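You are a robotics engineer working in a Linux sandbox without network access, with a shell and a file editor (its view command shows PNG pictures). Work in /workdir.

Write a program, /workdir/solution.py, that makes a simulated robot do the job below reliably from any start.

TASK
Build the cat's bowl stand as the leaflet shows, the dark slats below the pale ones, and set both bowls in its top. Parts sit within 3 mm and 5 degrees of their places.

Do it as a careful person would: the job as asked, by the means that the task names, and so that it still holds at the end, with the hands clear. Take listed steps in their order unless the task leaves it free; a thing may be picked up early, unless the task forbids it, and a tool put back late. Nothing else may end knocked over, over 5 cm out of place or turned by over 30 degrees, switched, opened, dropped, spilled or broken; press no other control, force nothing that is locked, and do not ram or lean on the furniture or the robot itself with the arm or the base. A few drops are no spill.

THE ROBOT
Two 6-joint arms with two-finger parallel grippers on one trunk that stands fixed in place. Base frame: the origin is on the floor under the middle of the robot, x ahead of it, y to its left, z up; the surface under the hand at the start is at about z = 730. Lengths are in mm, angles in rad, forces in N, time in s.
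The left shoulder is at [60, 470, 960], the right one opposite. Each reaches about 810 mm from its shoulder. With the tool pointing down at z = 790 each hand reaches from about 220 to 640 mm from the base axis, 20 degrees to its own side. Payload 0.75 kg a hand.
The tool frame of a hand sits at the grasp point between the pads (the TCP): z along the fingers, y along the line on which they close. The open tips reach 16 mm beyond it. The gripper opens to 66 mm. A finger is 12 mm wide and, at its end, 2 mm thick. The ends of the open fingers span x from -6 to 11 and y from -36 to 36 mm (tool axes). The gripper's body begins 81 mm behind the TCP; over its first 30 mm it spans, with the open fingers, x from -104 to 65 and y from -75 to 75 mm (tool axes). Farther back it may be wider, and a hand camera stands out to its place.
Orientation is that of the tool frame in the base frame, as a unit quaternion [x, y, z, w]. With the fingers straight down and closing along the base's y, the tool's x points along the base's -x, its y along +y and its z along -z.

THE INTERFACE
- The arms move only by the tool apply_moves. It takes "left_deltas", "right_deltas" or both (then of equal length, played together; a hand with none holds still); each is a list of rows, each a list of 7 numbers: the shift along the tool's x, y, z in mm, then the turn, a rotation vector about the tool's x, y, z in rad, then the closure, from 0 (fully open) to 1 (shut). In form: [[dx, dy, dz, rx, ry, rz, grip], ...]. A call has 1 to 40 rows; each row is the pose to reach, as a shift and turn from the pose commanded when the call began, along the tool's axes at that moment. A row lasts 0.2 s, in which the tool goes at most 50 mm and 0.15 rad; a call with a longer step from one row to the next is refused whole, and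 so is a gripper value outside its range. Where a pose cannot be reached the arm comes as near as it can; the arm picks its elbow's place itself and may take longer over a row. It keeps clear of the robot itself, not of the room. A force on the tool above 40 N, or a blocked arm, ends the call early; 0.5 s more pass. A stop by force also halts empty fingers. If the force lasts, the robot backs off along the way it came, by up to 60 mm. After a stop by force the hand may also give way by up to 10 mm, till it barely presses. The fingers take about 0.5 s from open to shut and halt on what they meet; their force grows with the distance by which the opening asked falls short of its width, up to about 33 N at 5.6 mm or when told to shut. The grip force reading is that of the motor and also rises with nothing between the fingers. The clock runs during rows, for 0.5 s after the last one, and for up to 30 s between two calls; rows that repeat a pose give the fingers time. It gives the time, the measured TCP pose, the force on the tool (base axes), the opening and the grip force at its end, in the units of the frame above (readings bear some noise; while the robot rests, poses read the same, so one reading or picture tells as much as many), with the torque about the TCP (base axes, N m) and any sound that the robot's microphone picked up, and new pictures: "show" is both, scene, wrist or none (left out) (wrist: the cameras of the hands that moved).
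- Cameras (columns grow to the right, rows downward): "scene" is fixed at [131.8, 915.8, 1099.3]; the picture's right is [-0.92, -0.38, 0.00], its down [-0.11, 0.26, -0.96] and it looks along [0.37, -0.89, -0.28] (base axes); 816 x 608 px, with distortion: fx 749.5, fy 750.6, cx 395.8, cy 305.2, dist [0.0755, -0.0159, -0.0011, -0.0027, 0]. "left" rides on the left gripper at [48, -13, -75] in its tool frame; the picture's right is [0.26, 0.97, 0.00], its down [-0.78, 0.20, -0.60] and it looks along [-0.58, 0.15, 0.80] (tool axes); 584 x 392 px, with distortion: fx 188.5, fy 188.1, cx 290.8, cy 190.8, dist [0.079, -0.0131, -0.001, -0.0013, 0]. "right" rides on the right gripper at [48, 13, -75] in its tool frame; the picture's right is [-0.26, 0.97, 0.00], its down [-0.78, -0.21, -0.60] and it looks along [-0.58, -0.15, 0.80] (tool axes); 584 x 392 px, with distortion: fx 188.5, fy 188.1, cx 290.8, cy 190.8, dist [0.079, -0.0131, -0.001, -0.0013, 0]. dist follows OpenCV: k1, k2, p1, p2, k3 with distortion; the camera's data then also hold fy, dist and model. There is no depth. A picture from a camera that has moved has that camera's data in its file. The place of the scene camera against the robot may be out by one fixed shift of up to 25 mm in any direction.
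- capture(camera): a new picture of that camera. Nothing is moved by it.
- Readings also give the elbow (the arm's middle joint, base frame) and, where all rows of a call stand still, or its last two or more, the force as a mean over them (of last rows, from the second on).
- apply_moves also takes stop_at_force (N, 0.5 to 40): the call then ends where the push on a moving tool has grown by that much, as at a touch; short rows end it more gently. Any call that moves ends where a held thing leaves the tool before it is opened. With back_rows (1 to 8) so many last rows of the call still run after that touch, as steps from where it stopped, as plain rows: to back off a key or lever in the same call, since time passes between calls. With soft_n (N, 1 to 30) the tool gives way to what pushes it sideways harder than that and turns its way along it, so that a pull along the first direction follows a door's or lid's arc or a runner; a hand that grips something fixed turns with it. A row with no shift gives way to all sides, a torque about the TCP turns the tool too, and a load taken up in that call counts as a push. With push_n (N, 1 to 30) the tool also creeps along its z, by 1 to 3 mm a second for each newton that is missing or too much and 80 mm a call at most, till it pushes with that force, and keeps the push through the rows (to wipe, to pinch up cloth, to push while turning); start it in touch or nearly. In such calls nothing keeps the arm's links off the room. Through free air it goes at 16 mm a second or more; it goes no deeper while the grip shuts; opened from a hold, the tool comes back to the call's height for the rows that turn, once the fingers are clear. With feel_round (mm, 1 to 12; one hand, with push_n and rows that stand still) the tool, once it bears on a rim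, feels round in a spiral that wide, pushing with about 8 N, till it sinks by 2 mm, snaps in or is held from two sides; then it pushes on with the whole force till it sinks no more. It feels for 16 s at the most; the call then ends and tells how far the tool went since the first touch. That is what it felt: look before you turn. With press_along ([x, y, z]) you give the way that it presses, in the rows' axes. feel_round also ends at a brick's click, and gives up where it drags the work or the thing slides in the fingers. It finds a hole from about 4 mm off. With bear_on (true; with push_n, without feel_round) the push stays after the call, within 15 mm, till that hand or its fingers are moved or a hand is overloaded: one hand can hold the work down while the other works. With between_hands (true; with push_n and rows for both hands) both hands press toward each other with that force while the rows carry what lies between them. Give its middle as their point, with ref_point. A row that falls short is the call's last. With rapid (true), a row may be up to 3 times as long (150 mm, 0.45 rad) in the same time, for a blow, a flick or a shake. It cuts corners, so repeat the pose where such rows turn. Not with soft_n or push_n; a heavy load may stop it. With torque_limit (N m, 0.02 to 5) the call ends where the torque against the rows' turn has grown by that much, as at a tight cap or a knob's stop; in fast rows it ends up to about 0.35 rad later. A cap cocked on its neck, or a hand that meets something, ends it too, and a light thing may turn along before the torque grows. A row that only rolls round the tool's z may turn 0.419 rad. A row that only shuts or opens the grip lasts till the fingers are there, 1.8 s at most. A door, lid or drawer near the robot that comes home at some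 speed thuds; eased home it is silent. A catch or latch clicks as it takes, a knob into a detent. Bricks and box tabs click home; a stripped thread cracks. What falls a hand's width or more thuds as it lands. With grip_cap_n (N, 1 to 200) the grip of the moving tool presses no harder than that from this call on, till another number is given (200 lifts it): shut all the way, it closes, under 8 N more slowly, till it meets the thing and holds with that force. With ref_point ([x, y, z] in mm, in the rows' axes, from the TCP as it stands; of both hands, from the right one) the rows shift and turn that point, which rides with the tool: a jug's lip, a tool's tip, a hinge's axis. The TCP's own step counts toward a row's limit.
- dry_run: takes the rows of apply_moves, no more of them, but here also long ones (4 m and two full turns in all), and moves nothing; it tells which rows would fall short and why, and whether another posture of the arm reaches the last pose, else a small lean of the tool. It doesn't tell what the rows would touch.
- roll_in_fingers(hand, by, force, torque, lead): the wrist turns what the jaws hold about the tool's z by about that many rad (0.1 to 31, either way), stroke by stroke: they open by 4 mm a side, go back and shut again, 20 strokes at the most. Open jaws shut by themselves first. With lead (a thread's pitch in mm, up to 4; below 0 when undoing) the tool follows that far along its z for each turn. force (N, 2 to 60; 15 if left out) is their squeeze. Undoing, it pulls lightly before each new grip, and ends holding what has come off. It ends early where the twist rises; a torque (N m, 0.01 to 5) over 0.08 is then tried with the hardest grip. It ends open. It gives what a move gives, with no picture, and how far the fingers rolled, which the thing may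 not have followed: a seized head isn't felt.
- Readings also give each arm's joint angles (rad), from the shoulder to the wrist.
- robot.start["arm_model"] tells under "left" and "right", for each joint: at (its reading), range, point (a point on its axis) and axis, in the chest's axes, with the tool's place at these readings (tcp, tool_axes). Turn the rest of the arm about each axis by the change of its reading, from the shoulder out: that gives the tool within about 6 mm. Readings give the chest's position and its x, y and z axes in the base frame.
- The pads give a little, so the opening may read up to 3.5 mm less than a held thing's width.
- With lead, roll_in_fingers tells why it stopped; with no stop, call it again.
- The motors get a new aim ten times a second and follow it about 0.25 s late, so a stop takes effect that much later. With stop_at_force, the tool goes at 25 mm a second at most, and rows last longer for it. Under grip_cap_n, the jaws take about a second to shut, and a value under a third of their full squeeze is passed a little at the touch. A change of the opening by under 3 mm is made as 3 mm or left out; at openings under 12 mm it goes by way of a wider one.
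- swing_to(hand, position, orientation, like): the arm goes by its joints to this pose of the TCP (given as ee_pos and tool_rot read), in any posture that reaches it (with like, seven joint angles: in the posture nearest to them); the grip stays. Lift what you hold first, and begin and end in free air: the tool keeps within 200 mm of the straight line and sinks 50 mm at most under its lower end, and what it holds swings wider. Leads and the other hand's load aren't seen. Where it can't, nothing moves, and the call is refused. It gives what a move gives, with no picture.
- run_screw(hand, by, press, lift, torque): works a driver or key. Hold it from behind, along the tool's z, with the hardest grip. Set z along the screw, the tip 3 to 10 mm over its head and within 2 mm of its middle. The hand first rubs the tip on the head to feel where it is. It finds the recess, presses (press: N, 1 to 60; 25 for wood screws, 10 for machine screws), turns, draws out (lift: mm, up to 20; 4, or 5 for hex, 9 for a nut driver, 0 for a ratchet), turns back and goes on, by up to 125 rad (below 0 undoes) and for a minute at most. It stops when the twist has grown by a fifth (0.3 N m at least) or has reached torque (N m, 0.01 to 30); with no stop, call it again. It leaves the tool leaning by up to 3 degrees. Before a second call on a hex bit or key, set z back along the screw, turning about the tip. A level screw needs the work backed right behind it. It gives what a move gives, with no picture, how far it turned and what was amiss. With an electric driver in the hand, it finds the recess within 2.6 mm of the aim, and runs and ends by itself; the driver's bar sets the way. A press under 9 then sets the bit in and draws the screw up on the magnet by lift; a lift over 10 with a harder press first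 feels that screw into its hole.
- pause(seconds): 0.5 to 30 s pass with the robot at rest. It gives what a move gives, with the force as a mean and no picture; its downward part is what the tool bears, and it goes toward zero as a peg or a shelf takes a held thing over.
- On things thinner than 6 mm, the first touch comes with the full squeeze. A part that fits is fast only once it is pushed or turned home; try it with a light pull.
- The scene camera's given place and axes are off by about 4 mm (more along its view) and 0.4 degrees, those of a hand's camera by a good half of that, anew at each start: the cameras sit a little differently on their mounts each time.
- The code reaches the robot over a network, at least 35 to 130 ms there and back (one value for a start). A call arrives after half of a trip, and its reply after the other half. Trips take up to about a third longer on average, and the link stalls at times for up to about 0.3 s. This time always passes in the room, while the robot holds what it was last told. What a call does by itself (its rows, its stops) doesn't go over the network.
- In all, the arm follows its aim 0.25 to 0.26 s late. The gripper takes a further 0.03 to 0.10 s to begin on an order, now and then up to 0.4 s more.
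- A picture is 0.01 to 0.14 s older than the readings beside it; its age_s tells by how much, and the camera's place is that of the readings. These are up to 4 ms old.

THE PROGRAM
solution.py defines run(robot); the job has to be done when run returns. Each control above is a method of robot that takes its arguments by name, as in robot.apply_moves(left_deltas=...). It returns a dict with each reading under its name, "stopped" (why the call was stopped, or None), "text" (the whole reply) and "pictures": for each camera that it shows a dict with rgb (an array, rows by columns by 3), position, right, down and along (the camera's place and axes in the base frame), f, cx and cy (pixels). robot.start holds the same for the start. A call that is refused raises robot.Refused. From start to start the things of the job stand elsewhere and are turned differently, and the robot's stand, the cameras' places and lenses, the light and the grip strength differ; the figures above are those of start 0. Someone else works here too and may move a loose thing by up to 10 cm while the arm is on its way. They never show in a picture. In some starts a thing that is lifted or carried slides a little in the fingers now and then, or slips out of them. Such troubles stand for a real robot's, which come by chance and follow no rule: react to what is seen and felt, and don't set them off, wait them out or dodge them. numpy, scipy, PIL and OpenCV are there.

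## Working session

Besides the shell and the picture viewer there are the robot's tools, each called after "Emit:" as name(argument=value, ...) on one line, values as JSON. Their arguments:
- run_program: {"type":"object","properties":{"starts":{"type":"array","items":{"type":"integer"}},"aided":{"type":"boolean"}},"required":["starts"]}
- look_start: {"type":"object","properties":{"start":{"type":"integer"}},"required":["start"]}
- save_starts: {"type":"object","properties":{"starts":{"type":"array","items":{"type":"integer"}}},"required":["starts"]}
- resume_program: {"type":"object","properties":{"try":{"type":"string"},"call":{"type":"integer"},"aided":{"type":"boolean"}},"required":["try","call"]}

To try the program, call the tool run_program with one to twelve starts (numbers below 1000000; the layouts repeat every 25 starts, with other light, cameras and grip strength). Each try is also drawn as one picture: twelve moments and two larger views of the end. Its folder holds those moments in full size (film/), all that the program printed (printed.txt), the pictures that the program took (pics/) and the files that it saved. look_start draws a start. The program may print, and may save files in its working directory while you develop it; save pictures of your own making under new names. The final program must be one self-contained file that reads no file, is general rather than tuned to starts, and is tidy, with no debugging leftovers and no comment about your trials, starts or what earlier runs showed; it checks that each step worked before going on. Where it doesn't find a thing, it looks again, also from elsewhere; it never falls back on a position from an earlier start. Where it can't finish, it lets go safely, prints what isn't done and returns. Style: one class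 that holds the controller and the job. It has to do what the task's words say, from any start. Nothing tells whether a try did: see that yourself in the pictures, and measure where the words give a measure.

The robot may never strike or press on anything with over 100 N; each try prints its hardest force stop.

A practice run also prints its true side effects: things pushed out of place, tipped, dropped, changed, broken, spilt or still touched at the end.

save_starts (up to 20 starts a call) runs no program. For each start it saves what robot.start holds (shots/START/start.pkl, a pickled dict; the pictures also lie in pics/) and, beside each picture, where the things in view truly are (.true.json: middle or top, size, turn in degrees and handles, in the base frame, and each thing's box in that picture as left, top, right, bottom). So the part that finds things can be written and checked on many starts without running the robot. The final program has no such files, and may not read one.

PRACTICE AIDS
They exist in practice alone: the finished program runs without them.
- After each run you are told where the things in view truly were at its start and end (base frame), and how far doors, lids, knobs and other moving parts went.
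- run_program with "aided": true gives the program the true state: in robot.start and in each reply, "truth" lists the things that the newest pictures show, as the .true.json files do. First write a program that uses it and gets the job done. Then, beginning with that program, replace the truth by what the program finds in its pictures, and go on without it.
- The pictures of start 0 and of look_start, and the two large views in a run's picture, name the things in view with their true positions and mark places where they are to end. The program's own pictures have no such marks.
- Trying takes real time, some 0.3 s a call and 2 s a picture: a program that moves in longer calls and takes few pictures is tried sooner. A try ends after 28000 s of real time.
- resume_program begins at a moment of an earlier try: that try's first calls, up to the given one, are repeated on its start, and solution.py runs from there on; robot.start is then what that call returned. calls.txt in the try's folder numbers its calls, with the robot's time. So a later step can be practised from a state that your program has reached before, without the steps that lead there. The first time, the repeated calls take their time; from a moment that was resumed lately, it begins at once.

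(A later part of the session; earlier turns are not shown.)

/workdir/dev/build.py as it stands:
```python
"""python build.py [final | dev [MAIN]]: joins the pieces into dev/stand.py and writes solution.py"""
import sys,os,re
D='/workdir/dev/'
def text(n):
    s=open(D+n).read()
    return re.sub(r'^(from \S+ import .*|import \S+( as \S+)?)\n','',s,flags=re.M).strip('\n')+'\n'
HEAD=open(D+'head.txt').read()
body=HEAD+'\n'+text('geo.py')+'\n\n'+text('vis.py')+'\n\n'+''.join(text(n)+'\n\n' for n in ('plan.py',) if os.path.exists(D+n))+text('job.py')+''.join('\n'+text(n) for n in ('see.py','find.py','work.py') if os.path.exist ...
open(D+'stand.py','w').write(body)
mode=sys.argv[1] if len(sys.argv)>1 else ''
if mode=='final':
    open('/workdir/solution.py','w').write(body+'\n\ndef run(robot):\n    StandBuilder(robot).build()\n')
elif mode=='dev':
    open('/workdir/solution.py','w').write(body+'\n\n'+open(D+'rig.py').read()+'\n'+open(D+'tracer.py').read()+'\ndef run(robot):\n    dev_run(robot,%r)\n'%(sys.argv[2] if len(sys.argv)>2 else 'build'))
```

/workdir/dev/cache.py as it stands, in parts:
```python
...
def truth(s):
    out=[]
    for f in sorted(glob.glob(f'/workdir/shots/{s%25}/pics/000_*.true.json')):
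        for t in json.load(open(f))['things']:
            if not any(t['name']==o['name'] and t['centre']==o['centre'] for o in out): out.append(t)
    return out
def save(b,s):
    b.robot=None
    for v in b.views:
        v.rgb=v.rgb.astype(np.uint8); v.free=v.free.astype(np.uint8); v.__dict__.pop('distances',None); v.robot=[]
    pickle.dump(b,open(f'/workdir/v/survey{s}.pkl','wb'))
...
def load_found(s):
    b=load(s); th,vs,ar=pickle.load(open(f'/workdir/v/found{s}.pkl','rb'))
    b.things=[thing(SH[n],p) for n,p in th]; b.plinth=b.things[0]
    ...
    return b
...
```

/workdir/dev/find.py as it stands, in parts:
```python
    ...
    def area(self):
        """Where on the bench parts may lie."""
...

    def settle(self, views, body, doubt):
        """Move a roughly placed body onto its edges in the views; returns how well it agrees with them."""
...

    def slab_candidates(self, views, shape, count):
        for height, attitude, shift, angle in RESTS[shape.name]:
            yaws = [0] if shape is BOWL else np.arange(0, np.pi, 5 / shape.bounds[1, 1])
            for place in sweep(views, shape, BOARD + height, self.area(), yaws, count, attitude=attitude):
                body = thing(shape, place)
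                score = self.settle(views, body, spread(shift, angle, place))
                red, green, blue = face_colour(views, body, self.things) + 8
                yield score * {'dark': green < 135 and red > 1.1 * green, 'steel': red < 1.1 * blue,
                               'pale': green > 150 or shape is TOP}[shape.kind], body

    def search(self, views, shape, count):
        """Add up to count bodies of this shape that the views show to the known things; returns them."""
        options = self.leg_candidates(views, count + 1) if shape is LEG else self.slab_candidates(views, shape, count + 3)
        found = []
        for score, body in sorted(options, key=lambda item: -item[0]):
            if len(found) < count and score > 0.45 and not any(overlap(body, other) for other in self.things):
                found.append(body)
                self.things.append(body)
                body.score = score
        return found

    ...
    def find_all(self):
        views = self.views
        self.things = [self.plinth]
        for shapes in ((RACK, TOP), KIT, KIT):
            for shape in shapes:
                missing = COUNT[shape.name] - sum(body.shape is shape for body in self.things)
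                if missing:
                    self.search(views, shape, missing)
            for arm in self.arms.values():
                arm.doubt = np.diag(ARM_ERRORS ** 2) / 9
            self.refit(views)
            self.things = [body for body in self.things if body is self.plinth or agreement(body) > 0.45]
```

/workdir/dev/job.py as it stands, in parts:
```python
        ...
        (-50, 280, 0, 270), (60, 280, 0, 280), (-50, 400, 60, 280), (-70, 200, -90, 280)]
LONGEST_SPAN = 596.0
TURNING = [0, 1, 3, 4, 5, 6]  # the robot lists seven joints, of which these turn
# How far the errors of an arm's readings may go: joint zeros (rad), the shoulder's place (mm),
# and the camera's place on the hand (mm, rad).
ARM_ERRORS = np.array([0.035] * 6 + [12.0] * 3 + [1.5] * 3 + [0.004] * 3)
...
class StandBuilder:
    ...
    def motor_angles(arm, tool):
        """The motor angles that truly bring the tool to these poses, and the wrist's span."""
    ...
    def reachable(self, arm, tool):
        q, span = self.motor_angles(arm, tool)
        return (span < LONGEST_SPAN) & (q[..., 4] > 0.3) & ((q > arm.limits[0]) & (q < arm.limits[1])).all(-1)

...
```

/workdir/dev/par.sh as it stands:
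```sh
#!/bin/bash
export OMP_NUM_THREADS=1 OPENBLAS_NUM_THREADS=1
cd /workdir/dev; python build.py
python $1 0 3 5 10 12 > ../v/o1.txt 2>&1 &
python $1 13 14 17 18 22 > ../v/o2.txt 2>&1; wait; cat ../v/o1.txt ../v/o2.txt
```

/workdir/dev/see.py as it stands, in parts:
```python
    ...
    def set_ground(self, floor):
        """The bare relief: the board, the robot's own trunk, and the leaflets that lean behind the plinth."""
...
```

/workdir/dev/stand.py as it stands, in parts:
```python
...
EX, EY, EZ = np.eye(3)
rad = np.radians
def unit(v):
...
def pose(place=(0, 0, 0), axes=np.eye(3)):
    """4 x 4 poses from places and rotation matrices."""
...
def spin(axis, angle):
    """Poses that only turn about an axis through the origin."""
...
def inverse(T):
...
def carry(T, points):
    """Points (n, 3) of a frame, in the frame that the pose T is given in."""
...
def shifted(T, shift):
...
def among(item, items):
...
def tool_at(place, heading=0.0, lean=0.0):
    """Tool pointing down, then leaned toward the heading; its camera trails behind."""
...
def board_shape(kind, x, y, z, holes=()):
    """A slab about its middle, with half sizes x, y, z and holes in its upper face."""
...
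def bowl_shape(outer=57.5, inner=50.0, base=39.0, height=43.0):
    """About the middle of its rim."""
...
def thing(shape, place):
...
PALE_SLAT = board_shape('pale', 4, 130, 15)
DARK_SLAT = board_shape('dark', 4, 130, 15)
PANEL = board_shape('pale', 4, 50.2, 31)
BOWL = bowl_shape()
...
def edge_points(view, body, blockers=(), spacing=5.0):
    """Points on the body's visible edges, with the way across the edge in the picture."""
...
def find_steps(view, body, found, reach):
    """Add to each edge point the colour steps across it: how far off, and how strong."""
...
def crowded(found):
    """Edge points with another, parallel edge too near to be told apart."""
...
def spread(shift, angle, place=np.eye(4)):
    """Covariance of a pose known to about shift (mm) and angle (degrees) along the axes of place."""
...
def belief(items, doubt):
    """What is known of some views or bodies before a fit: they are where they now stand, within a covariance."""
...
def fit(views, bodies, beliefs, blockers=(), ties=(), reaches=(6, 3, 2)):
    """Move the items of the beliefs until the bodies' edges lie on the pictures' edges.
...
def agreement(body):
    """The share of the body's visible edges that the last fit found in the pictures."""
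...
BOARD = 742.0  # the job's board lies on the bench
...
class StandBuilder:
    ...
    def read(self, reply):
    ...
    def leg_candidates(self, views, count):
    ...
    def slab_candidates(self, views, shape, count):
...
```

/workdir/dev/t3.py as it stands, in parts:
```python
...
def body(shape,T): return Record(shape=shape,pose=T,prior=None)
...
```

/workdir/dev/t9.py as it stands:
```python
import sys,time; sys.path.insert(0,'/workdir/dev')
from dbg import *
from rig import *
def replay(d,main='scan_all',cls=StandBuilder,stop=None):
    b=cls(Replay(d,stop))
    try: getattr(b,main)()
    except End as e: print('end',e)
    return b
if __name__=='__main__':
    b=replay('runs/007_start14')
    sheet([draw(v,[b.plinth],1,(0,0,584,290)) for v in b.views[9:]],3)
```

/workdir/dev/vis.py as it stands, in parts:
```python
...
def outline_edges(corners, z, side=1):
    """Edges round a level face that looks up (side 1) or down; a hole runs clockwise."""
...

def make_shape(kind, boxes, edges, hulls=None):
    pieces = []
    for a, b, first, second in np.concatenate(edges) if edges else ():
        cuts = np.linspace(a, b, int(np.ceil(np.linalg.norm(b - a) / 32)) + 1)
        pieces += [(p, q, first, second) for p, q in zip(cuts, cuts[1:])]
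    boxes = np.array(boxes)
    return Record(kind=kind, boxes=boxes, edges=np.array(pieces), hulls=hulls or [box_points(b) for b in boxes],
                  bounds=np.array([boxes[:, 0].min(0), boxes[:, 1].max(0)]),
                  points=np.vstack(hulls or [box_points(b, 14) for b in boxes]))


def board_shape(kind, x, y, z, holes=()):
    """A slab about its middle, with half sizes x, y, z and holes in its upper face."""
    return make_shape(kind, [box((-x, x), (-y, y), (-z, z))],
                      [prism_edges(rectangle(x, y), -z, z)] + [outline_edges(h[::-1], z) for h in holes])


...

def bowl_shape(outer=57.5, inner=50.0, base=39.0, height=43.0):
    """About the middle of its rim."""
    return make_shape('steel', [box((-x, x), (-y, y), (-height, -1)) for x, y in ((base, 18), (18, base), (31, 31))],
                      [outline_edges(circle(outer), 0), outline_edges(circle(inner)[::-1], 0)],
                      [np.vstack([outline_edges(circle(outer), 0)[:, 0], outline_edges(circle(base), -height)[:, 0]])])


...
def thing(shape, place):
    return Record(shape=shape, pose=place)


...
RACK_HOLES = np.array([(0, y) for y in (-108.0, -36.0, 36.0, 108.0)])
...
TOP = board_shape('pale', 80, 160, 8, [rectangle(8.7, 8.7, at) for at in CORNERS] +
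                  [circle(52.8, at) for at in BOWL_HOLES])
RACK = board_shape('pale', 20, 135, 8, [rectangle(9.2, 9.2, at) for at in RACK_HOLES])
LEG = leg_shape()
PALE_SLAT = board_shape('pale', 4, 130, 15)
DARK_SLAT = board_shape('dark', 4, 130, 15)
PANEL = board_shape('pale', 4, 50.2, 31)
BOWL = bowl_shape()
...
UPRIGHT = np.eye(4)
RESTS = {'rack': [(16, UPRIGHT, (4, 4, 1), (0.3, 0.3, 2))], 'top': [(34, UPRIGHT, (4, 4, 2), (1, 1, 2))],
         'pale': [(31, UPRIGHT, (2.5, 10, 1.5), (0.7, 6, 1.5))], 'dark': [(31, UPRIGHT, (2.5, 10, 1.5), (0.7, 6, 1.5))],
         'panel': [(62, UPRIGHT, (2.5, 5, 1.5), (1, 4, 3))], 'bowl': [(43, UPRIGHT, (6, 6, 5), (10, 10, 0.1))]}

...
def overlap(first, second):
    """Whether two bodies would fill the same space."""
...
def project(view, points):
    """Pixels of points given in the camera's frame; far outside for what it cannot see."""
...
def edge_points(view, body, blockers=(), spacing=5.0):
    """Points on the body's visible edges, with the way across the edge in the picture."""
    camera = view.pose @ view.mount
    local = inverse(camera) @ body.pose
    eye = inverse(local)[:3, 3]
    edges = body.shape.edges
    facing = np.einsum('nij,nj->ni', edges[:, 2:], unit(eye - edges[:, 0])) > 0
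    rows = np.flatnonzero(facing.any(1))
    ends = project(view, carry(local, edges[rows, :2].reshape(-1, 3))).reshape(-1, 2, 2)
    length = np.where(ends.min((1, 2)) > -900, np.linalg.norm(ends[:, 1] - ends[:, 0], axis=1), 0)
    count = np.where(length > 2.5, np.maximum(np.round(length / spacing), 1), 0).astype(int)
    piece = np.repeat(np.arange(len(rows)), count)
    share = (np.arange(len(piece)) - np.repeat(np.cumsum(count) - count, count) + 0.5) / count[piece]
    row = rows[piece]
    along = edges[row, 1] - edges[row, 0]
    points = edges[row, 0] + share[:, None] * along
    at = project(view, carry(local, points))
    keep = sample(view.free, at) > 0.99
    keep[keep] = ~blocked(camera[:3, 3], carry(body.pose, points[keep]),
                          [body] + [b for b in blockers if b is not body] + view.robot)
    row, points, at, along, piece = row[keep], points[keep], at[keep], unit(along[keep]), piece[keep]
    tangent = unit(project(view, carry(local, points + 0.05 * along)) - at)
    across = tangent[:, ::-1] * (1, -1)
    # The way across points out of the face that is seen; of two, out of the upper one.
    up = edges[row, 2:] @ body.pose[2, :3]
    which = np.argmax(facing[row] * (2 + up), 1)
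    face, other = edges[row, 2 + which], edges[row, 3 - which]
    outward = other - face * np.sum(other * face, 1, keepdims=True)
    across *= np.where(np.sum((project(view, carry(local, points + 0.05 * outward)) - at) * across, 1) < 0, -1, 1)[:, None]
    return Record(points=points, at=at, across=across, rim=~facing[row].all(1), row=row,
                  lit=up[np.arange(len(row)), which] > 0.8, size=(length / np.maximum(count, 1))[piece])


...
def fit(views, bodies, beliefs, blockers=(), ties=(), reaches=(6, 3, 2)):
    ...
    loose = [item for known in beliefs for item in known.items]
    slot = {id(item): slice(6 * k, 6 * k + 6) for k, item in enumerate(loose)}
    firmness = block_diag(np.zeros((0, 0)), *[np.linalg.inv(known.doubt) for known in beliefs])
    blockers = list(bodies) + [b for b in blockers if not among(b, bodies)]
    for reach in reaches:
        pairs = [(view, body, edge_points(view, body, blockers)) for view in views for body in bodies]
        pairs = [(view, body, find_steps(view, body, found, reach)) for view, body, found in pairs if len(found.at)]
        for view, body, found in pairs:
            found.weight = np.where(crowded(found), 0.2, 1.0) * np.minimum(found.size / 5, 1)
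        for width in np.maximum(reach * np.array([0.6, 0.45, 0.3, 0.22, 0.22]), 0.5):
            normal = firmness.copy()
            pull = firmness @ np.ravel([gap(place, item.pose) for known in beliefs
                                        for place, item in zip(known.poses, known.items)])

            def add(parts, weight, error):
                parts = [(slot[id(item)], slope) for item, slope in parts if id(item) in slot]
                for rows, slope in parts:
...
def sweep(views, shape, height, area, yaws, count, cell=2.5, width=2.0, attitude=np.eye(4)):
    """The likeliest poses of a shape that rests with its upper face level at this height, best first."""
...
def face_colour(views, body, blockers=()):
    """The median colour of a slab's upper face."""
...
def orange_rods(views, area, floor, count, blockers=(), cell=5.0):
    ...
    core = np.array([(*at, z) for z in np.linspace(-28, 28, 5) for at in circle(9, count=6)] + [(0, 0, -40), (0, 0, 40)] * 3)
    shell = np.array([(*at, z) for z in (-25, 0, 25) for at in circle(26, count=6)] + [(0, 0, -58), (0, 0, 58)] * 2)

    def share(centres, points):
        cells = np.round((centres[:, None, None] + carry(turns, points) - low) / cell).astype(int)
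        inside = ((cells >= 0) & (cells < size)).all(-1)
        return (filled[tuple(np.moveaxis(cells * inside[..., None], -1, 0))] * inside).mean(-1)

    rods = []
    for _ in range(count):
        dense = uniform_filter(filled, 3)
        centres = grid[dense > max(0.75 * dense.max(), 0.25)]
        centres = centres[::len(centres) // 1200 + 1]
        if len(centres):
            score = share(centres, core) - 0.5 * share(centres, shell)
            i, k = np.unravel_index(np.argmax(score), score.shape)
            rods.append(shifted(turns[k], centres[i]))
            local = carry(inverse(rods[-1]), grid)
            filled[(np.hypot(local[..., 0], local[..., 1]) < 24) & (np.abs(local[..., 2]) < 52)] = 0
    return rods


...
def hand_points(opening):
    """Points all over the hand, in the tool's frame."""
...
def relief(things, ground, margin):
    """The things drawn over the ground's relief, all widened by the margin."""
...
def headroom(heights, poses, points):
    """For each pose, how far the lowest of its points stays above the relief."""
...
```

View /workdir/v/a.png

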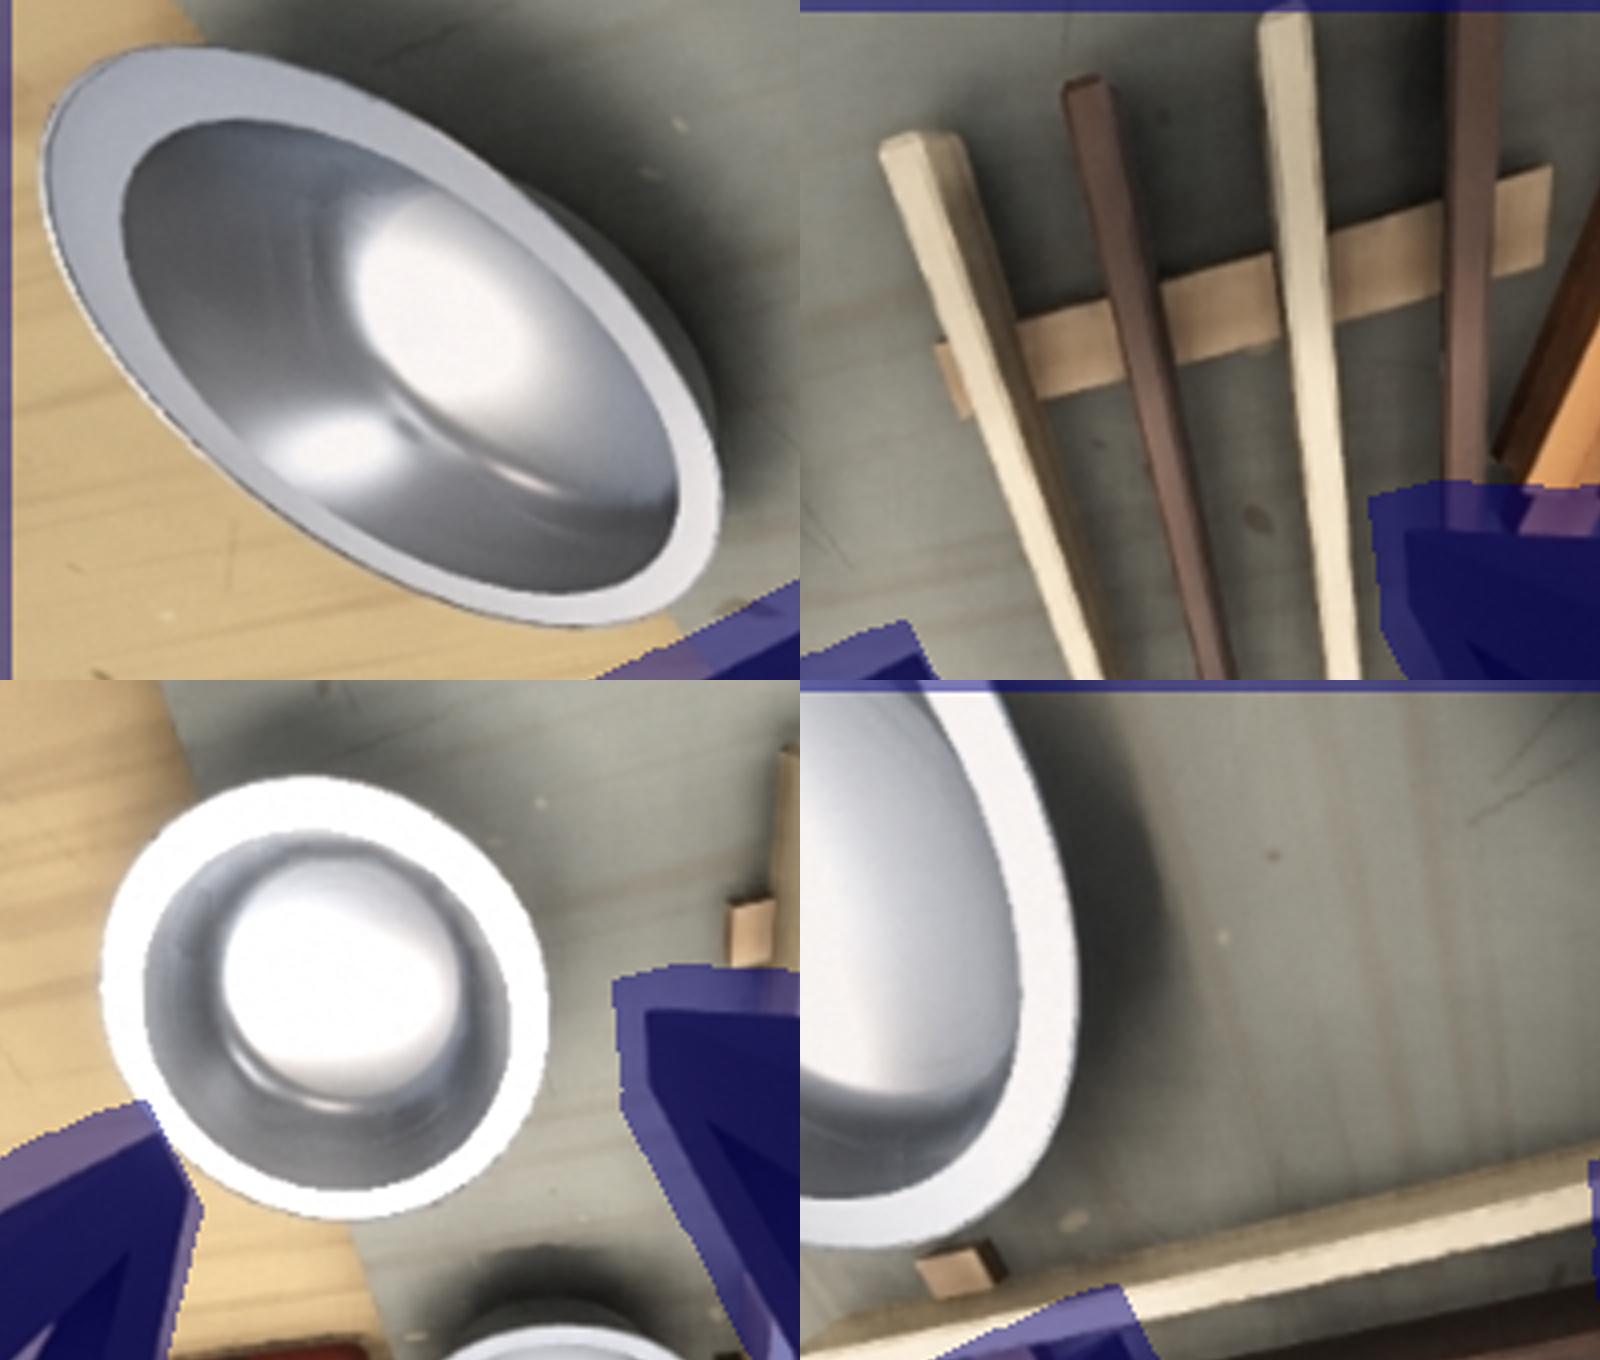

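```bash
cd /workdir/dev; cat > t12.py <<'E'
from cache import *
import stand
def residuals(views,body,things):
    """signed offsets (mm, outward) of the strongest step near each edge point"""
    rows=[];off=[];w=[]
    for v in views:
        f=edge_points(v,body,things)
        if not len(f.at): continue
        f=find_steps(v,body,f,3); cam=(v.pose@v.mount); d=np.linalg.norm(carry(body.pose,f.points)-cam[:3,3],axis=1)
        ok=(f.strength[:,0]>.5)&~crowded(f); rows+=list(f.row[ok]); off+=list((f.offset[:,0]*d/v.f[0])[ok]); w+=list(f.rim[ok])
    return np.array(rows),np.array(off),np.array(w)
B=[load_found(s) for s in (0,10,12,13,18)]
for outer,inner in ((57.5,47),(57,46.5),(58,47)):
    sh=bowl_shape(outer,inner); sh.name='bowl'; R=[];Z=[]
    for b in B:
        for o in b.things:
            if o.shape is BOWL and o.pose[2,2]>.99:
                n=thing(sh,pose([*o.pose[:2,3],785])); th=[t for t in b.things if t is not o]
                fit(b.views,[n],[belief([n],spread(3,1))],th,reaches=(4,3,2)); r,f,_=residuals(b.views,n,th)
                R.append((np.median(f[r<48]),np.median(f[r>=48]),n.pose[2,3],agreement(n)))
    print(outer,inner,np.array(R).mean(0),np.array(R).std(0))
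for shape,dims in ((DARK_SLAT,(4,130.5,16)),(PALE_SLAT,(4,130.5,16)),(PANEL,(4,50.5,31.5))):
    sh=board_shape(shape.kind,*dims); sh.name=shape.name; out={}
    for b,s in zip(B,(0,10,12,13,18)):
        for o in b.things:
            if o.shape is shape:
                yaw=np.arctan2(o.pose[1,1],o.pose[0,1])-np.pi/2
                n=thing(sh,pose([*o.pose[:2,3],742+dims[2]])@spin(EZ,yaw)); th=[t for t in b.things if t is not o]
                fit(b.views,[n],[belief([n],spread((2,2,.01),(.01,.01,1)))],th,reaches=(3,2)); r,f,rim=residuals(b.views,n,th)
                e=sh.edges[r]; ax=np.abs(e[:,1]-e[:,0]).argmax(1); top=e[:,0,2]>0
                for k in range(len(r)): out.setdefault(('xyz'[ax[k]],'top' if top[k] else 'bot','rim' if rim[k] else 'in'),[]).append(f[k])
    print(shape.name,{'-'.join(k):(len(v),round(float(np.median(v)),2)) for k,v in sorted(out.items()) if len(v)>15})
E
python t12.py
```

```text
57.5 47 [ -0.05  -0.92 782.7    0.79] [0.09 0.23 0.57 0.05]
57 46.5 [  0.04  -1.07 783.44   0.73] [0.1  0.26 0.65 0.05]
58 47 [ -0.11  -1.35 782.14   0.76] [0.06 0.27 0.53 0.03]
dark {'x-bot-rim': (29, -0.5), 'x-top-in': (35, -0.75), 'x-top-rim': (99, -0.43), 'y-bot-rim': (1784, -0.78), 'y-top-in': (1965, 0.29), 'y-top-rim': (2014, -1.07), 'z-bot-in': (49, -0.18), 'z-bot-rim': (250, -0.96)}
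pale {'x-bot-rim': (18, -1.27), 'x-top-in': (38, 0.26), 'x-top-rim': (83, -0.82), 'y-bot-rim': (1083, -0.48), 'y-top-in': (1865, 0.73), 'y-top-rim': (2284, -0.23), 'z-bot-in': (36, 0.6), 'z-bot-rim': (164, -0.97)}
panel {'x-top-in': (28, 0.54), 'x-top-rim': (36, -0.58), 'y-bot-rim': (299, -1.08), 'y-top-in': (366, 0.39), 'y-top-rim': (624, 0.1), 'z-bot-in': (115, -1.8), 'z-bot-rim': (306, -1.07)}
```

```bash
cd /workdir/dev; python - <<'E'
s=open('vis.py').read()
s=s.replace("def bowl_shape(outer=57.5, inner=50.0, base=39.0, height=43.0):","def bowl_shape(outer=57.0, inner=47.7, base=39.0, height=42.0):").replace("'bowl': [(43,","'bowl': [(42,")
s=s.replace("def make_shape(kind, boxes, edges, hulls=None):","def make_shape(kind, boxes, edges, hulls=None, bevel=0.0):").replace("return Record(kind=kind, boxes=boxes,","return Record(kind=kind, bevel=bevel, boxes=boxes,")
s=s.replace("def board_shape(kind, x, y, z, holes=()):","def board_shape(kind, x, y, z, holes=(), bevel=0.0):").replace("[outline_edges(h[::-1], z) for h in holes])","[outline_edges(h[::-1], z) for h in holes], bevel=bevel)")
s=s.replace('''    row, points, at, along, piece = row[keep], points[keep], at[keep], unit(along[keep]), piece[keep]
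''','''    row, points, at, along, piece = row[keep], points[keep], at[keep], unit(along[keep]), piece[keep]
    if body.shape.bevel:
        # A bevelled edge shows its outline along the border of the bevel that stands out farther.
        first, second = edges[row, 2], edges[row, 3]
        side = np.cross(along, points - eye)
        share = np.abs(np.sum(first * side, 1)) > np.abs(np.sum(second * side, 1))
        share = np.where(facing[row].all(1), 0.5, share)[:, None]
        points = points - body.shape.bevel * (share * second + (1 - share) * first)
        at = project(view, carry(local, points))
''')
open('vis.py','w').write(s)
s=open('t12.py').read()
s=s.replace("((57.5,47),(57,46.5),(58,47))","((57,47.7),)").replace("for shape,dims in ((DARK_SLAT,(4,130.5,16)),(PALE_SLAT,(4,130.5,16)),(PANEL,(4,50.5,31.5))):","for bev,(shape,dims) in [(bv,x) for bv in (1.0,1.6) for x in ((DARK_SLAT,(4,130.5,16)),(PALE_SLAT,(4,130.5,16)),(PANEL,(4,50.5,31.5)))]:").replace("board_shape(shape.kind,*dims)","board_shape(shape.kind,*dims,bevel=bev)")
open('t12.py','w').write(s)
E
python build.py; python t12.py
```

```text
57 47.7 [  0.31  -0.09 782.44   0.83] [0.15 0.24 0.62 0.05]
dark {'x-bot-rim': (29, -0.48), 'x-top-in': (37, -0.89), 'x-top-rim': (98, -0.7), 'y-bot-rim': (1794, -0.35), 'y-top-in': (1981, 0.55), 'y-top-rim': (2025, -0.39), 'z-bot-in': (40, -3.39), 'z-bot-rim': (238, -0.47)}
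pale {'x-bot-rim': (19, -0.83), 'x-top-in': (37, 0.61), 'x-top-rim': (80, -0.16), 'y-bot-rim': (1047, -0.19), 'y-top-in': (1719, 1.17), 'y-top-rim': (2264, 0.2), 'z-bot-in': (34, 0.1), 'z-bot-rim': (131, -0.62)}
panel {'x-top-in': (27, 0.79), 'x-top-rim': (36, -0.04), 'y-bot-rim': (310, -0.14), 'y-top-in': (376, 0.97), 'y-top-rim': (632, 0.49), 'z-bot-in': (115, -1.48), 'z-bot-rim': (310, -0.46)}
dark {'x-bot-rim': (29, -0.32), 'x-top-in': (36, -0.76), 'x-top-rim': (94, -0.43), 'y-bot-rim': (1813, -0.07), 'y-top-in': (1993, 0.69), 'y-top-rim': (2026, -0.05), 'z-bot-in': (38, -3.06), 'z-bot-rim': (244, -0.06)}
pale {'x-bot-rim': (21, -0.42), 'x-top-in': (37, 1.06), 'x-top-rim': (80, 0.21), 'y-bot-rim': (1026, -0.02), 'y-top-in': (1730, 1.38), 'y-top-rim': (2317, 0.44), 'z-bot-in': (34, -1.01), 'z-bot-rim': (131, -0.42)}
panel {'x-top-in': (27, 1.06), 'x-top-rim': (34, 0.29), 'y-bot-rim': (313, 0.47), 'y-top-in': (384, 1.17), 'y-top-rim': (633, 0.74), 'z-bot-in': (117, 1.79), 'z-bot-rim': (313, -0.11)}
```

```bash
cd /workdir/dev; python - <<'E'
s=open('vis.py').read()
s=s.replace("def bowl_shape(outer=57.0, inner=47.7, base=39.0, height=42.0):","def bowl_shape(outer=57.2, inner=47.7, base=39.0, height=41.0):").replace("'bowl': [(42,","'bowl': [(41,")
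s=s.replace('''        share = np.where(facing[row].all(1), 0.5, share)[:, None]
''','''        share = np.where(facing[row].all(1), (second - first) @ body.pose[2, :3] > 0, share)[:, None] * 1.0
''').replace("        # A bevelled edge shows its outline along the border of the bevel that stands out farther.\n","        # Of a bevel one sees the border that stands out farther or, within the outline, the lower one.\n")
s=s.replace("    rows = np.flatnonzero(facing.any(1))\n","    dull = facing.all(1) & ((edges[:, 2:] @ body.pose[2, :3]).max(1) < 0.6) & (body.shape.bevel > 0)\n    rows = np.flatnonzero(facing.any(1) & ~dull)\n")
s=s.replace("PALE_SLAT = board_shape('pale', 4, 130, 15)\nDARK_SLAT = board_shape('dark', 4, 130, 15)\nPANEL = board_shape('pale', 4, 50.2, 31)","PALE_SLAT = board_shape('pale', 4, 130.5, 16, bevel=1.2)\nDARK_SLAT = board_shape('dark', 4, 130.5, 16, bevel=1.5)\nPANEL = board_shape('pale', 4, 50.5, 31.5, bevel=1.2)")
s=s.replace("(0.7, 6, 1.5)","(0.7, 1.5, 1.5)").replace("(62, UPRIGHT, (2.5, 5, 1.5), (1, 4, 3))","(62, UPRIGHT, (2.5, 5, 1.5), (1, 2, 3))")
s=s.replace("found.weight = np.where(crowded(found), 0.2, 1.0) * np.minimum(found.size / 5, 1)","found.weight = np.where(crowded(found), 0.2, 1.0) * np.minimum(found.size / 5, 1) * \\\n                np.where(found.rim | (body.shape.bevel == 0), 1.0, 0.4)")
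open('vis.py','w').write(s)
s=open('t11.py').read()
s=s.replace("21.5*P","20*P")
open('t11.py','w').write(s)
E
./par.sh t11.py; cat > t13.py <<'E'
from cache import *
for s,shape in ((3,BOWL),(5,BOWL),(22,BOWL),(22,LEG),(17,PALE_SLAT)):
    b=load_found(s); b.things=[o for o in b.things if o.shape is not shape]
    print(s,shape.name,[t['centre'] for t in truth(s) if ('leg' if shape is LEG else shape.name) in t['name'] and 'stand' not in t['name']])
    for sc,o in (b.leg_candidates(b.views,5) if shape is LEG else b.slab_candidates(b.views,shape,5)):
        print('   %.2f %.2f'%(sc,agreement(o)),(b.back@o.pose)[:3,3].round(),o.pose[:3,2],face_colour(b.views,o,b.things).round(),[overlap(o,t) for t in b.things].count(True))
E
python t13.py
```

```text
0 17 15 rack 0.95, top 0.94, leg 0.86, leg 0.84, leg 0.84, leg 0.84, dark 0.87, dark 0.82, pale 0.69 BAD [ 2. -0. -6.] dy0 tilt 0/0, pale 0.61 BAD [ 0.  3. -4.] dy-0 tilt 11/0, panel 0.83, panel 0.82, bowl 0.90, bowl 0.93
3 16 15 rack 0.94, top 0.95, leg 0.80, leg 0.76, leg 0.77, leg 0.79, dark 0.83, dark 0.87, pale 0.95, pale 0.71, panel 0.78, panel 0.77, bowl 0.88, bowl 0.81
5 16 13 rack 0.92, top 0.94, leg 0.80, leg 0.78, leg 0.81, leg 0.75, dark 0.87, dark 0.88, pale 0.92, pale 0.80, panel 0.80, panel 0.78
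10 16 15 rack 0.91, top 0.92, leg 0.81, leg 0.73, leg 0.74, leg 0.69, dark 0.84, dark 0.82, pale 0.83, pale 0.74, panel 0.78, panel 0.78, bowl 0.93, bowl 0.89
12 16 14 rack 0.93, top 0.94, leg 0.86, leg 0.76, leg 0.77, leg 0.76, dark 0.82, dark 0.83, pale 0.78, panel 0.81, panel 0.80, bowl 0.91, bowl 0.92
13 15 15 rack 0.95, top 0.97, leg 0.86, leg 0.82, leg 0.78, leg 0.74, dark 0.86, dark 0.84, pale 0.84, pale 0.78, panel 0.86, panel 0.87, bowl 0.93, bowl 0.86
14 16 15 rack 0.89, top 0.93, leg 0.81, leg 0.81, leg 0.75, leg 0.75, dark 0.85, dark 0.84, pale 0.82, pale 0.75, panel 0.80, panel 0.76, bowl 0.91, bowl 0.85
17 17 14 rack 0.90, top 0.93, leg 0.84, leg 0.82, leg 0.79, leg 0.68, dark 0.89, dark 0.86, pale 0.73, panel 0.82, panel 0.79, bowl 0.91, bowl 0.85
18 15 15 rack 0.90, top 0.96, leg 0.79, leg 0.79, leg 0.79, leg 0.78, dark 0.84, dark 0.72, pale 0.90, pale 0.75, panel 0.83, panel 0.85, bowl 0.90, bowl 0.86
22 19 14 rack 0.92, top 0.97, leg 0.85, leg 0.78, leg 0.72, dark 0.85, dark 0.83, pale 0.85, pale 0.78, panel 0.86, panel 0.83, bowl 0.92, bowl 0.84
3 bowl [[428.0, -396.0, 762.0], [674.0, -305.0, 763.0]]
   0.88 0.88 [ 672. -304.  782.] [-0.01  0.01  1.  ] [160. 163. 157.] 0
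   0.00 0.49 [581. 360. 776.] [ 0.   -0.03  1.  ] [97. 94. 83.] 1
   0.47 0.47 [696. -34. 778.] [ 0.24 -0.06  0.97] [159. 154. 147.] 0
   0.00 0.32 [459. 359. 776.] [0.   0.08 1.  ] [99. 97. 88.] 1
   0.82 0.82 [ 428. -401.  779.] [ 0.   -0.34  0.94] [151. 155. 160.] 0
5 bowl [[387.0, -359.0, 763.0], [540.0, -323.0, 763.0]]
   0.00 0.86 [ 387. -358.  782.] [-0.    0.02  1.  ] [176. 181. 155.] 0
   0.00 0.86 [ 539. -322.  782.] [-0.02  0.03  1.  ] [168. 178. 151.] 0
   0.50 0.50 [531. 360. 777.] [-0.   -0.01  1.  ] [0. 0. 0.] 1
   0.00 0.49 [651. -34. 785.] [ 0.04 -0.02  1.  ] [165. 157. 146.] 0
   0.00 0.30 [402. 353. 778.] [-0.02  0.    1.  ] [90. 88. 79.] 1
22 bowl [[401.0, -302.0, 760.0], [540.0, -223.0, 763.0]]
   0.93 0.93 [ 538. -222.  783.] [-0.01  0.02  1.  ] [152. 159. 167.] 0
   0.50 0.50 [531. 460. 776.] [-0.01  0.01  1.  ] [0. 0. 0.] 1
   0.00 0.43 [664.  69. 779.] [-0.28 -0.27  0.92] [152. 145. 137.] 0
   0.00 0.30 [408. 459. 779.] [-0.03  0.05  1.  ] [89. 87. 78.] 1
   0.84 0.84 [ 400. -305.  778.] [-0.   -0.27  0.96] [138. 138. 139.] 0
22 leg [[300.0, 37.0, 789.0], [423.0, 123.0, 777.0], [313.0, 91.0, 789.0], [360.0, 54.0, 790.0]]
   0.85 0.85 [360.  54. 790.] [-0.  0.  1.] [170. 127.  84.] 0
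   0.70 0.70 [300.  37. 789.] [-0.01  0.    1.  ] [164. 125.  90.] 0
   0.71 0.71 [313.  91. 789.] [-0. -0.  1.] [168. 118.  78.] 0
   0.76 0.76 [423. 123. 777.] [0.91 0.14 0.4 ] [191. 130.  81.] 0
   0.17 0.17 [465. 130. 752.] [0.96 0.26 0.11] [213. 191. 158.] 1
17 pale [[515.0, -172.0, 758.0], [515.0, -240.0, 758.0]]
   0.00 0.77 [ 515. -139.  758.] [-0.01 -0.1   0.99] [124.  97.  85.] 1
   0.00 0.71 [ 515. -207.  757.] [-0.   -0.02  1.  ] [128. 101.  88.] 1
   0.68 0.68 [ 509. -172.  758.] [-0. -0.  1.] [ 11. 248. 224.] 0
   0.71 0.71 [ 515. -172.  757.] [-0. -0.  1.] [ 11. 246. 224.] 0
   0.43 0.43 [660.  33. 752.] [ 0.08 -0.03  1.  ] [191. 181. 170.] 0
```

```bash
cd /workdir/dev; python - <<'E'
s=open('cache.py').read()
s=s.replace("v.rgb=v.rgb.astype(np.uint8)","v.rgb=v.rgb.astype(np.float16)")
open('cache.py','w').write(s)
s=open('vis.py').read()
s=s.replace('''    rods = []
    for _ in range(count):
''','''    def take_out(place):
        local = carry(inverse(place), grid)
        filled[(np.hypot(local[..., 0], local[..., 1]) < 24) & (np.abs(local[..., 2]) < 52)] = 0

    for body in blockers:
        if body.shape is LEG:
            take_out(body.pose)
    rods = []
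    for _ in range(count):
''').replace('''            local = carry(inverse(rods[-1]), grid)
            filled[(np.hypot(local[..., 0], local[..., 1]) < 24) & (np.abs(local[..., 2]) < 52)] = 0
''','''            take_out(rods[-1])
''')
open('vis.py','w').write(s)
s=open('find.py').read()
a=s.index("    def slab_candidates"); b=s.index("    def search")
s=s[:a]+'''    def slab_candidates(self, views, shape, count):
        for height, attitude, shift, angle in RESTS[shape.name]:
            yaws, tried = [0] if shape is BOWL else np.arange(0, np.pi, 5 / shape.bounds[1, 1]), []
            for place in sweep(views, shape, BOARD + height, self.area(), yaws, 60, attitude=attitude):
                body = thing(shape, place)
                if len(tried) < count and not any(overlap(body, other) for other in self.things + tried):
                    score = self.settle(views, body, spread(shift, angle, place))
                    red, green, _ = face_colour(views, body, self.things)
                    dark = green < 135 and red > 1.1 * green
                    tried.append(body)
                    yield score * (shape in (TOP, BOWL) or dark == (shape.kind == 'dark')), body

'''+s[b:]
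s=s.replace("score > 0.45 and","score > 0.5 and").replace("agreement(body) > 0.45]","agreement(body) > 0.55]")
s=s.replace("shape in (TOP, BOWL) or","among(shape, (TOP, BOWL)) or")
open('find.py','w').write(s)
E
python build.py; cd ..; python dev/cache.py; dev/par.sh t11.py
```

```text
0 16 15 rack 0.95, top 0.97, leg 0.88, leg 0.86, leg 0.84, leg 0.84, dark 0.88, dark 0.86, pale 0.83, pale 0.78, panel 0.83, panel 0.82, bowl 0.92, bowl 0.93
3 15 15 rack 0.94, top 0.95, leg 0.80, leg 0.77, leg 0.77, leg 0.79, dark 0.83, dark 0.87, pale 0.94, pale 0.72, panel 0.79, panel 0.76, bowl 0.89, bowl 0.81
5 15 15 rack 0.92, top 0.94, leg 0.80, leg 0.77, leg 0.75, leg 0.81, dark 0.87, dark 0.88, pale 0.95, pale 0.80, panel 0.80, panel 0.78, bowl 0.91, bowl 0.92
10 16 15 rack 0.91, top 0.92, leg 0.81, leg 0.73, leg 0.74, leg 0.69, dark 0.84, dark 0.82, pale 0.83, pale 0.74, panel 0.78, panel 0.78, bowl 0.93, bowl 0.89
12 15 15 rack 0.93, top 0.93, leg 0.86, leg 0.76, leg 0.76, leg 0.76, dark 0.82, dark 0.83, pale 0.90, pale 0.87, panel 0.81, panel 0.80, bowl 0.92, bowl 0.93
13 15 15 rack 0.95, top 0.97, leg 0.86, leg 0.83, leg 0.78, leg 0.74, dark 0.86, dark 0.84, pale 0.84, pale 0.77, panel 0.86, panel 0.87, bowl 0.93, bowl 0.86
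14 16 15 rack 0.89, top 0.93, leg 0.81, leg 0.81, leg 0.75, leg 0.75, dark 0.85, dark 0.84, pale 0.75, pale 0.82, panel 0.80, panel 0.76, bowl 0.91, bowl 0.85
17 16 15 rack 0.93, top 0.96, leg 0.88, leg 0.84, leg 0.84, leg 0.83, dark 0.89, dark 0.86, pale 0.86, pale 0.83, panel 0.82, panel 0.79, bowl 0.92, bowl 0.85
18 15 15 rack 0.90, top 0.97, leg 0.79, leg 0.79, leg 0.80, leg 0.78, dark 0.84, dark 0.73, pale 0.91, pale 0.76, panel 0.84, panel 0.85, bowl 0.91, bowl 0.86
22 16 15 rack 0.93, top 0.97, leg 0.86, leg 0.78, leg 0.78, leg 0.72, dark 0.85, dark 0.83, pale 0.85, pale 0.78, panel 0.87, panel 0.83, bowl 0.92, bowl 0.84
```

```bash
cd /workdir/dev
cat > plan.py <<'E'
# ---------------------------------------------------------------- grasps and seats

PINCH = np.array([3.5, 0, 10])  # where the pads press, in the tool's frame


def pinches(points, headings, leans):
    """Tool poses for all these pinch points (x runs along the heading), headings and leans in degrees."""
    points = np.array(points, float)
    tools = spin(EZ, rad(headings))[:, None, None] @ tool_at(points[:, None], 0.0, rad(leans)) @ pose(-PINCH)
    return tools.reshape(-1, 4, 4)


def handle(shape, grasps, cost, width, twins):
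    """Tell a shape how it is held: the grasps and their cost, the fingers' gap, and the turns that leave it alike."""
    pinch = carry(grasps, PINCH[None])[:, 0]
    shape.grasps, shape.width, shape.twins = grasps, width, np.array(twins)
    shape.grasp_cost = cost(*pinch.T, np.sum(pinch * grasps[:, :3, 2], 1))


HALF_TURNS = [np.eye(4), *spin(np.eye(3), np.pi)]
handle(LEG, pinches([(x, 0, z) for x in (-5, 0, 5) for z in (-19, 0, 19)], [0, 90, 180, 270], np.arange(-180, 180, 7.5)),
       lambda x, y, z, deep: np.hypot(x, y) / 8 + 0.3 * (deep > -8), 28.0, [np.eye(4), spin(unit([1, 1, 0]), np.pi)])
for slat in (DARK_SLAT, PALE_SLAT):
    handle(slat, pinches([(x, 0, 8) for x in range(-110, 111, 10)], [90, 270], np.arange(-60, 61, 5)),
           lambda x, y, z, deep: (y / 70) ** 2, 8.0, HALF_TURNS)
handle(PANEL, pinches([(x, 0, 20) for x in (-20, -10, 0, 10, 20)], [90, 270], np.arange(-60, 61, 5)),
       lambda x, y, z, deep: (y / 25) ** 2, 8.0, HALF_TURNS)
handle(TOP, pinches([(0, 0, -2)], [0, 180], np.arange(-45, 46, 3)), lambda x, y, z, deep: 0 * x, 27.0, HALF_TURNS)
handle(BOWL, pinches([(0, y, -7) for y in (-51, 51)], range(0, 360, 15), np.arange(-30, 56, 5)),
       lambda x, y, z, deep: 0 * x, 12.0, spin(EZ, rad(np.arange(0, 360, 15))))


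def spot(name, shape, base, at, yaw=0, gates=(8,), drop=0.0):
    """A place for a part on a base. On the way down it is lined up at each gate's height, and it may be let go drop mm early."""
    return Record(name=name, shape=shape, base=base, local=pose(at) @ spin(EZ, rad(yaw)), gates=gates, drop=drop, part=None)


def seats_on(plinth):
    """The leaflet's steps in their order; in each, the far seats come first."""
    ends = (('right', -1), ('left', 1))
    return [[spot('%s %s leg' % (row, end), LEG, plinth, (60 * x, 140 * y, 42), 180 * (y > 0) + 90 * (x != y), (34, 19))
             for row, x in (('far', 1), ('near', -1)) for end, y in ends],
            [spot(row + ' dark slat', DARK_SLAT, plinth, (x, 0, 26), 0, (88, 68), 48) for row, x in (('far', 60), ('near', -60))],
            [spot(row + ' pale slat', PALE_SLAT, plinth, (x, 0, 58), 0, (56, 36), 20) for row, x in (('far', 60), ('near', -60))],
            [spot(end + ' end panel', PANEL, plinth, (0, 140 * y, 41.5), 90, (88, 68), 30) for end, y in ends],
            [spot('top', TOP, plinth, (0, 0, 82), 0, (34, 19))],
            [spot(end + ' bowl', BOWL, plinth, (0, 66 * y, 91.5), 0, (52,), 24) for end, y in ends]]


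def stops_on(rack, shape):
    """Where a part can stand on the rack, to be taken again by another grasp or by the other hand."""
    if shape is LEG:
        return [spot('rack', LEG, rack, (*at, 40), yaw, (34, 19)) for at in RACK_HOLES for yaw in (0, 90, 180, 270)]
    height = 8 - shape.bounds[0, 2]
    return [spot('rack', shape, rack, (0, y, height)) for y in (-72, -36, 0, 36, 72) if shape is not TOP]


def where(place):
    return place.base.pose @ place.local
E
cat > work.py <<'E'
    # ------------------------------------------------------------ planning

    def efforts(self, arm, tools, room, drop=0.0, blind=1.0):
        """How awkward these poses are for a hand (infinite: impossible), and how far above them it has to stop."""
        cost, lift = np.full(tools.shape[:-2], np.inf), np.zeros(tools.shape[:-2])
        fine = (tools[..., 2, 2] < -0.4) & (np.abs(tools[..., 2, 1]) < 0.75)
        fine[fine] = self.reachable(arm, tools[fine])
        lift[fine] = np.maximum(-headroom(room.tight, tools[fine], room.hand), 0)
        fine &= lift <= drop
        tools = shifted(tools[fine], np.outer(lift[fine], EZ))
        q, span = self.motor_angles(arm, tools)
        cost[fine] = (2 * (1 + tools[:, 2, 2]) + 2 * blind * np.maximum(tools[:, 2, 0], 0) + lift[fine] / 12
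                      + np.clip(-headroom(room.wide, tools, room.hand) / 6, 0, 1) + np.maximum(span / 15 - 38.3, 0)
                      + 4 * np.maximum(np.abs(q[:, 4] - 1.15) - 0.55, 0) + np.maximum(np.abs(q[:, 5]) - 2.4, 0))
        return cost, lift

    def plan(self, part, seat):
        """The first move of the best way from where a part is, at rest or held, to a seat; None if there is none."""
        shape, arms = part.shape, list(self.arms.values())
        others = [body for body in self.things if body is not part]
        room = Record(tight=relief(others, self.ground, 2), wide=relief(others, self.ground, 6),
                      hand=hand_points(shape.width + SLACK))
        strays = relief([body for body in others if body.seat is None and body.shape.name not in ('plinth', 'rack')], 0, 3)
        stops = [stop for stop in stops_on(self.rack, shape) if headroom(strays, where(stop), shape.points) > 0]
        if headroom(strays, where(seat), shape.points) < 0:
            return None
        holder = next((arm for arm in arms if arm.held is part), None)
        goals, best = [(seat, 0.0)], None

        def moves(arm, grasps):
            """For each grasp, the cheapest goal to carry the part to."""
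            table = [self.efforts(arm, where(goal) @ grasps, room, goal.drop, 1.0 if goal is seat else 0.3) for goal, _ in goals]
            costs = np.array([cost + rest for (cost, _), (_, rest) in zip(table, goals)])
            choice = costs.argmin(0)
            return costs.min(0), choice, np.array([lift for _, lift in table])[choice, np.arange(len(grasps))]

        def first_move(place, onward):
            options = []
            for arm, (cost, choice, lift) in zip(arms, onward):
                rows = np.flatnonzero(np.isfinite(cost))
                if len(rows):
                    total = self.efforts(arm, (place @ shape.twins)[:, None] @ shape.grasps[rows], room, blind=0.3)[0] + \
                        (cost + shape.grasp_cost)[rows]
                    twin, k = np.unravel_index(total.argmin(), total.shape)
                    options.append(Record(cost=total[twin, k], arm=arm, twin=shape.twins[twin], grasp=shape.grasps[rows[k]],
                                          goal=goals[choice[rows[k]]][0], lift=lift[rows[k]]))
            return min(options, key=lambda option: option.cost, default=Record(cost=np.inf))

        for stopovers in range(3):
            onward = [moves(arm, shape.grasps) for arm in arms]
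            if holder is None:
                best = first_move(part.pose, onward)
            else:
                cost, choice, lift = moves(holder, inverse(holder.in_hand @ shape.twins))
                k = cost.argmin()
                best = Record(cost=cost[k], arm=holder, twin=shape.twins[k], goal=goals[choice[k]][0], lift=lift[k])
            if best.cost < STOPOVER * (stopovers + 1) + 1:
                break
            goals = [(seat, 0.0)] + [(stop, STOPOVER + first_move(where(stop), onward).cost) for stop in stops]
        return best if np.isfinite(best.cost) else None
E
python - <<'E'
s=open('/workdir/dev/job.py').read()
s=s.replace("LONGEST_SPAN = 596.0\n","LONGEST_SPAN = 596.0\nSLACK = 13.0  # how much wider than a part the fingers open to pass it\nSTOPOVER = 5.0  # what it costs, beside awkward poses, to set a part down on its way\n")
s=s.replace("(q[..., 4] > 0.3) &","(q[..., 4] > 0.3) & (q[..., 4] < 1.95) &")
open('/workdir/dev/job.py','w').write(s)
s=open('/workdir/dev/vis.py').read()
s=s.replace("return Record(shape=shape, pose=place)","return Record(shape=shape, pose=place, seat=None)")
open('/workdir/dev/vis.py','w').write(s)
E
cat > t14.py <<'E'
from cache import *
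def tl(T): return 'h%d/l%d'%(np.degrees(np.arctan2(-T[0,1],T[1,1])),np.degrees(np.arctan2(-T[2,0],-T[2,2])))
for s in map(int,sys.argv[1:]):
    b=load_found(s); b.rack=[o for o in b.things if o.shape is RACK][0]; b.set_ground(BOARD); t=time.time(); out=[]
    for step in seats_on(b.plinth):
        for seat in step:
            part=None
            for hop in range(4):
                P=[(b.plan(o,seat),o) for o in ([part] if part else b.things) if o.shape is seat.shape and o.seat is None]
                P=[p for p in P if p[0]]
                if not P: out.append('\n  NO PLAN '+seat.name); break
                m,part=min(P,key=lambda p:p[0].cost-8*(abs(p[1].pose[2,2])<.9)); part.pose=part.pose@m.twin
                pk=carry(m.grasp,PINCH[None])[0]
                out.append(('\n  '+seat.name+' %.1f:'%m.cost if hop==0 else '')+' %s %s %s>%s %s'%(m.arm.name[0],pk.round().astype(int),tl(part.pose@m.grasp),tl(where(m.goal)@m.grasp),'+%.0f'%m.lift if m.lift else ''))
                part.pose=where(m.goal)
                if m.goal is seat: part.seat=seat; break
    print(s,round(time.time()-t),''.join(out),flush=True)
E
python build.py; python t14.py 0 14
```

```text
0 9 
  far right leg 3.1: r [ 0  5 19] h158/l-29>h0/l59 
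  far left leg 0.2: l [ 0  0 19] h64/l14>h0/l15 
  near right leg 0.1: r [ 0  0 19] h159/l7>h0/l7 
  NO PLAN near left leg
  NO PLAN far dark slat
  near dark slat 2.6: r [  0 -80   8] h0/l24>h89/l25 +3
  far pale slat 8.5: r [  0 -10   8] h0/l9>h89/l9  l [ 0 90  8] h-90/l40>h-90/l40 
  near pale slat 2.2: r [  0 -80   8] h0/l24>h89/l25 
  right end panel 5.4: l [ 0  0 20] h0/l0>h-90/l0  r [ 0  0 20] h89/l24>h0/l25 
  left end panel 0.0: l [ 0  0 20] h0/l0>h0/l0 
  top 0.5: l [ 0  0 -2] h-90/l29>h0/l29 
  right bowl 1.7: r [ 13 -49  -7] h74/l28>h14/l29 +14
  left bowl 6.0: r [  0 -51  -7] h-120/l0>h179/l0  l [-26  44  -7] h-150/l0>h-150/l0 +12
14 7 
  far right leg 1.2: l [ 0  0 19] h5/l-33>h-90/l45 
  far left leg 0.0: l [ 0  0 19] h82/l0>h-90/l0 
  near right leg 0.0: l [ 0  0 19] h-112/l0>h179/l0 
  near left leg 0.0: l [ 0  0 19] h-54/l0>h0/l0 
  far dark slat 0.3: l [ 0 20  8] h0/l20>h-90/l20 
  near dark slat 2.3: r [  0 -80   8] h0/l24>h89/l25 +3
  far pale slat 1.5: l [ 0 60  8] h0/l34>h-90/l35 
  near pale slat 1.5: r [  0 -60   8] h0/l34>h89/l35 
  right end panel 0.4: l [ 0 10 20] h0/l9>h0/l9 
  left end panel 0.0: l [ 0  0 20] h0/l0>h0/l0 
  top 0.0: l [ 0  0 -2] h89/l0>h0/l0 
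  right bowl 1.7: r [-49  13  -7] h-75/l20>h74/l35 +14
  left bowl 6.0: r [  0 -51  -7] h-75/l1>h0/l0  l [ 26 -44  -7] h59/l0>h-150/l0 +12
```

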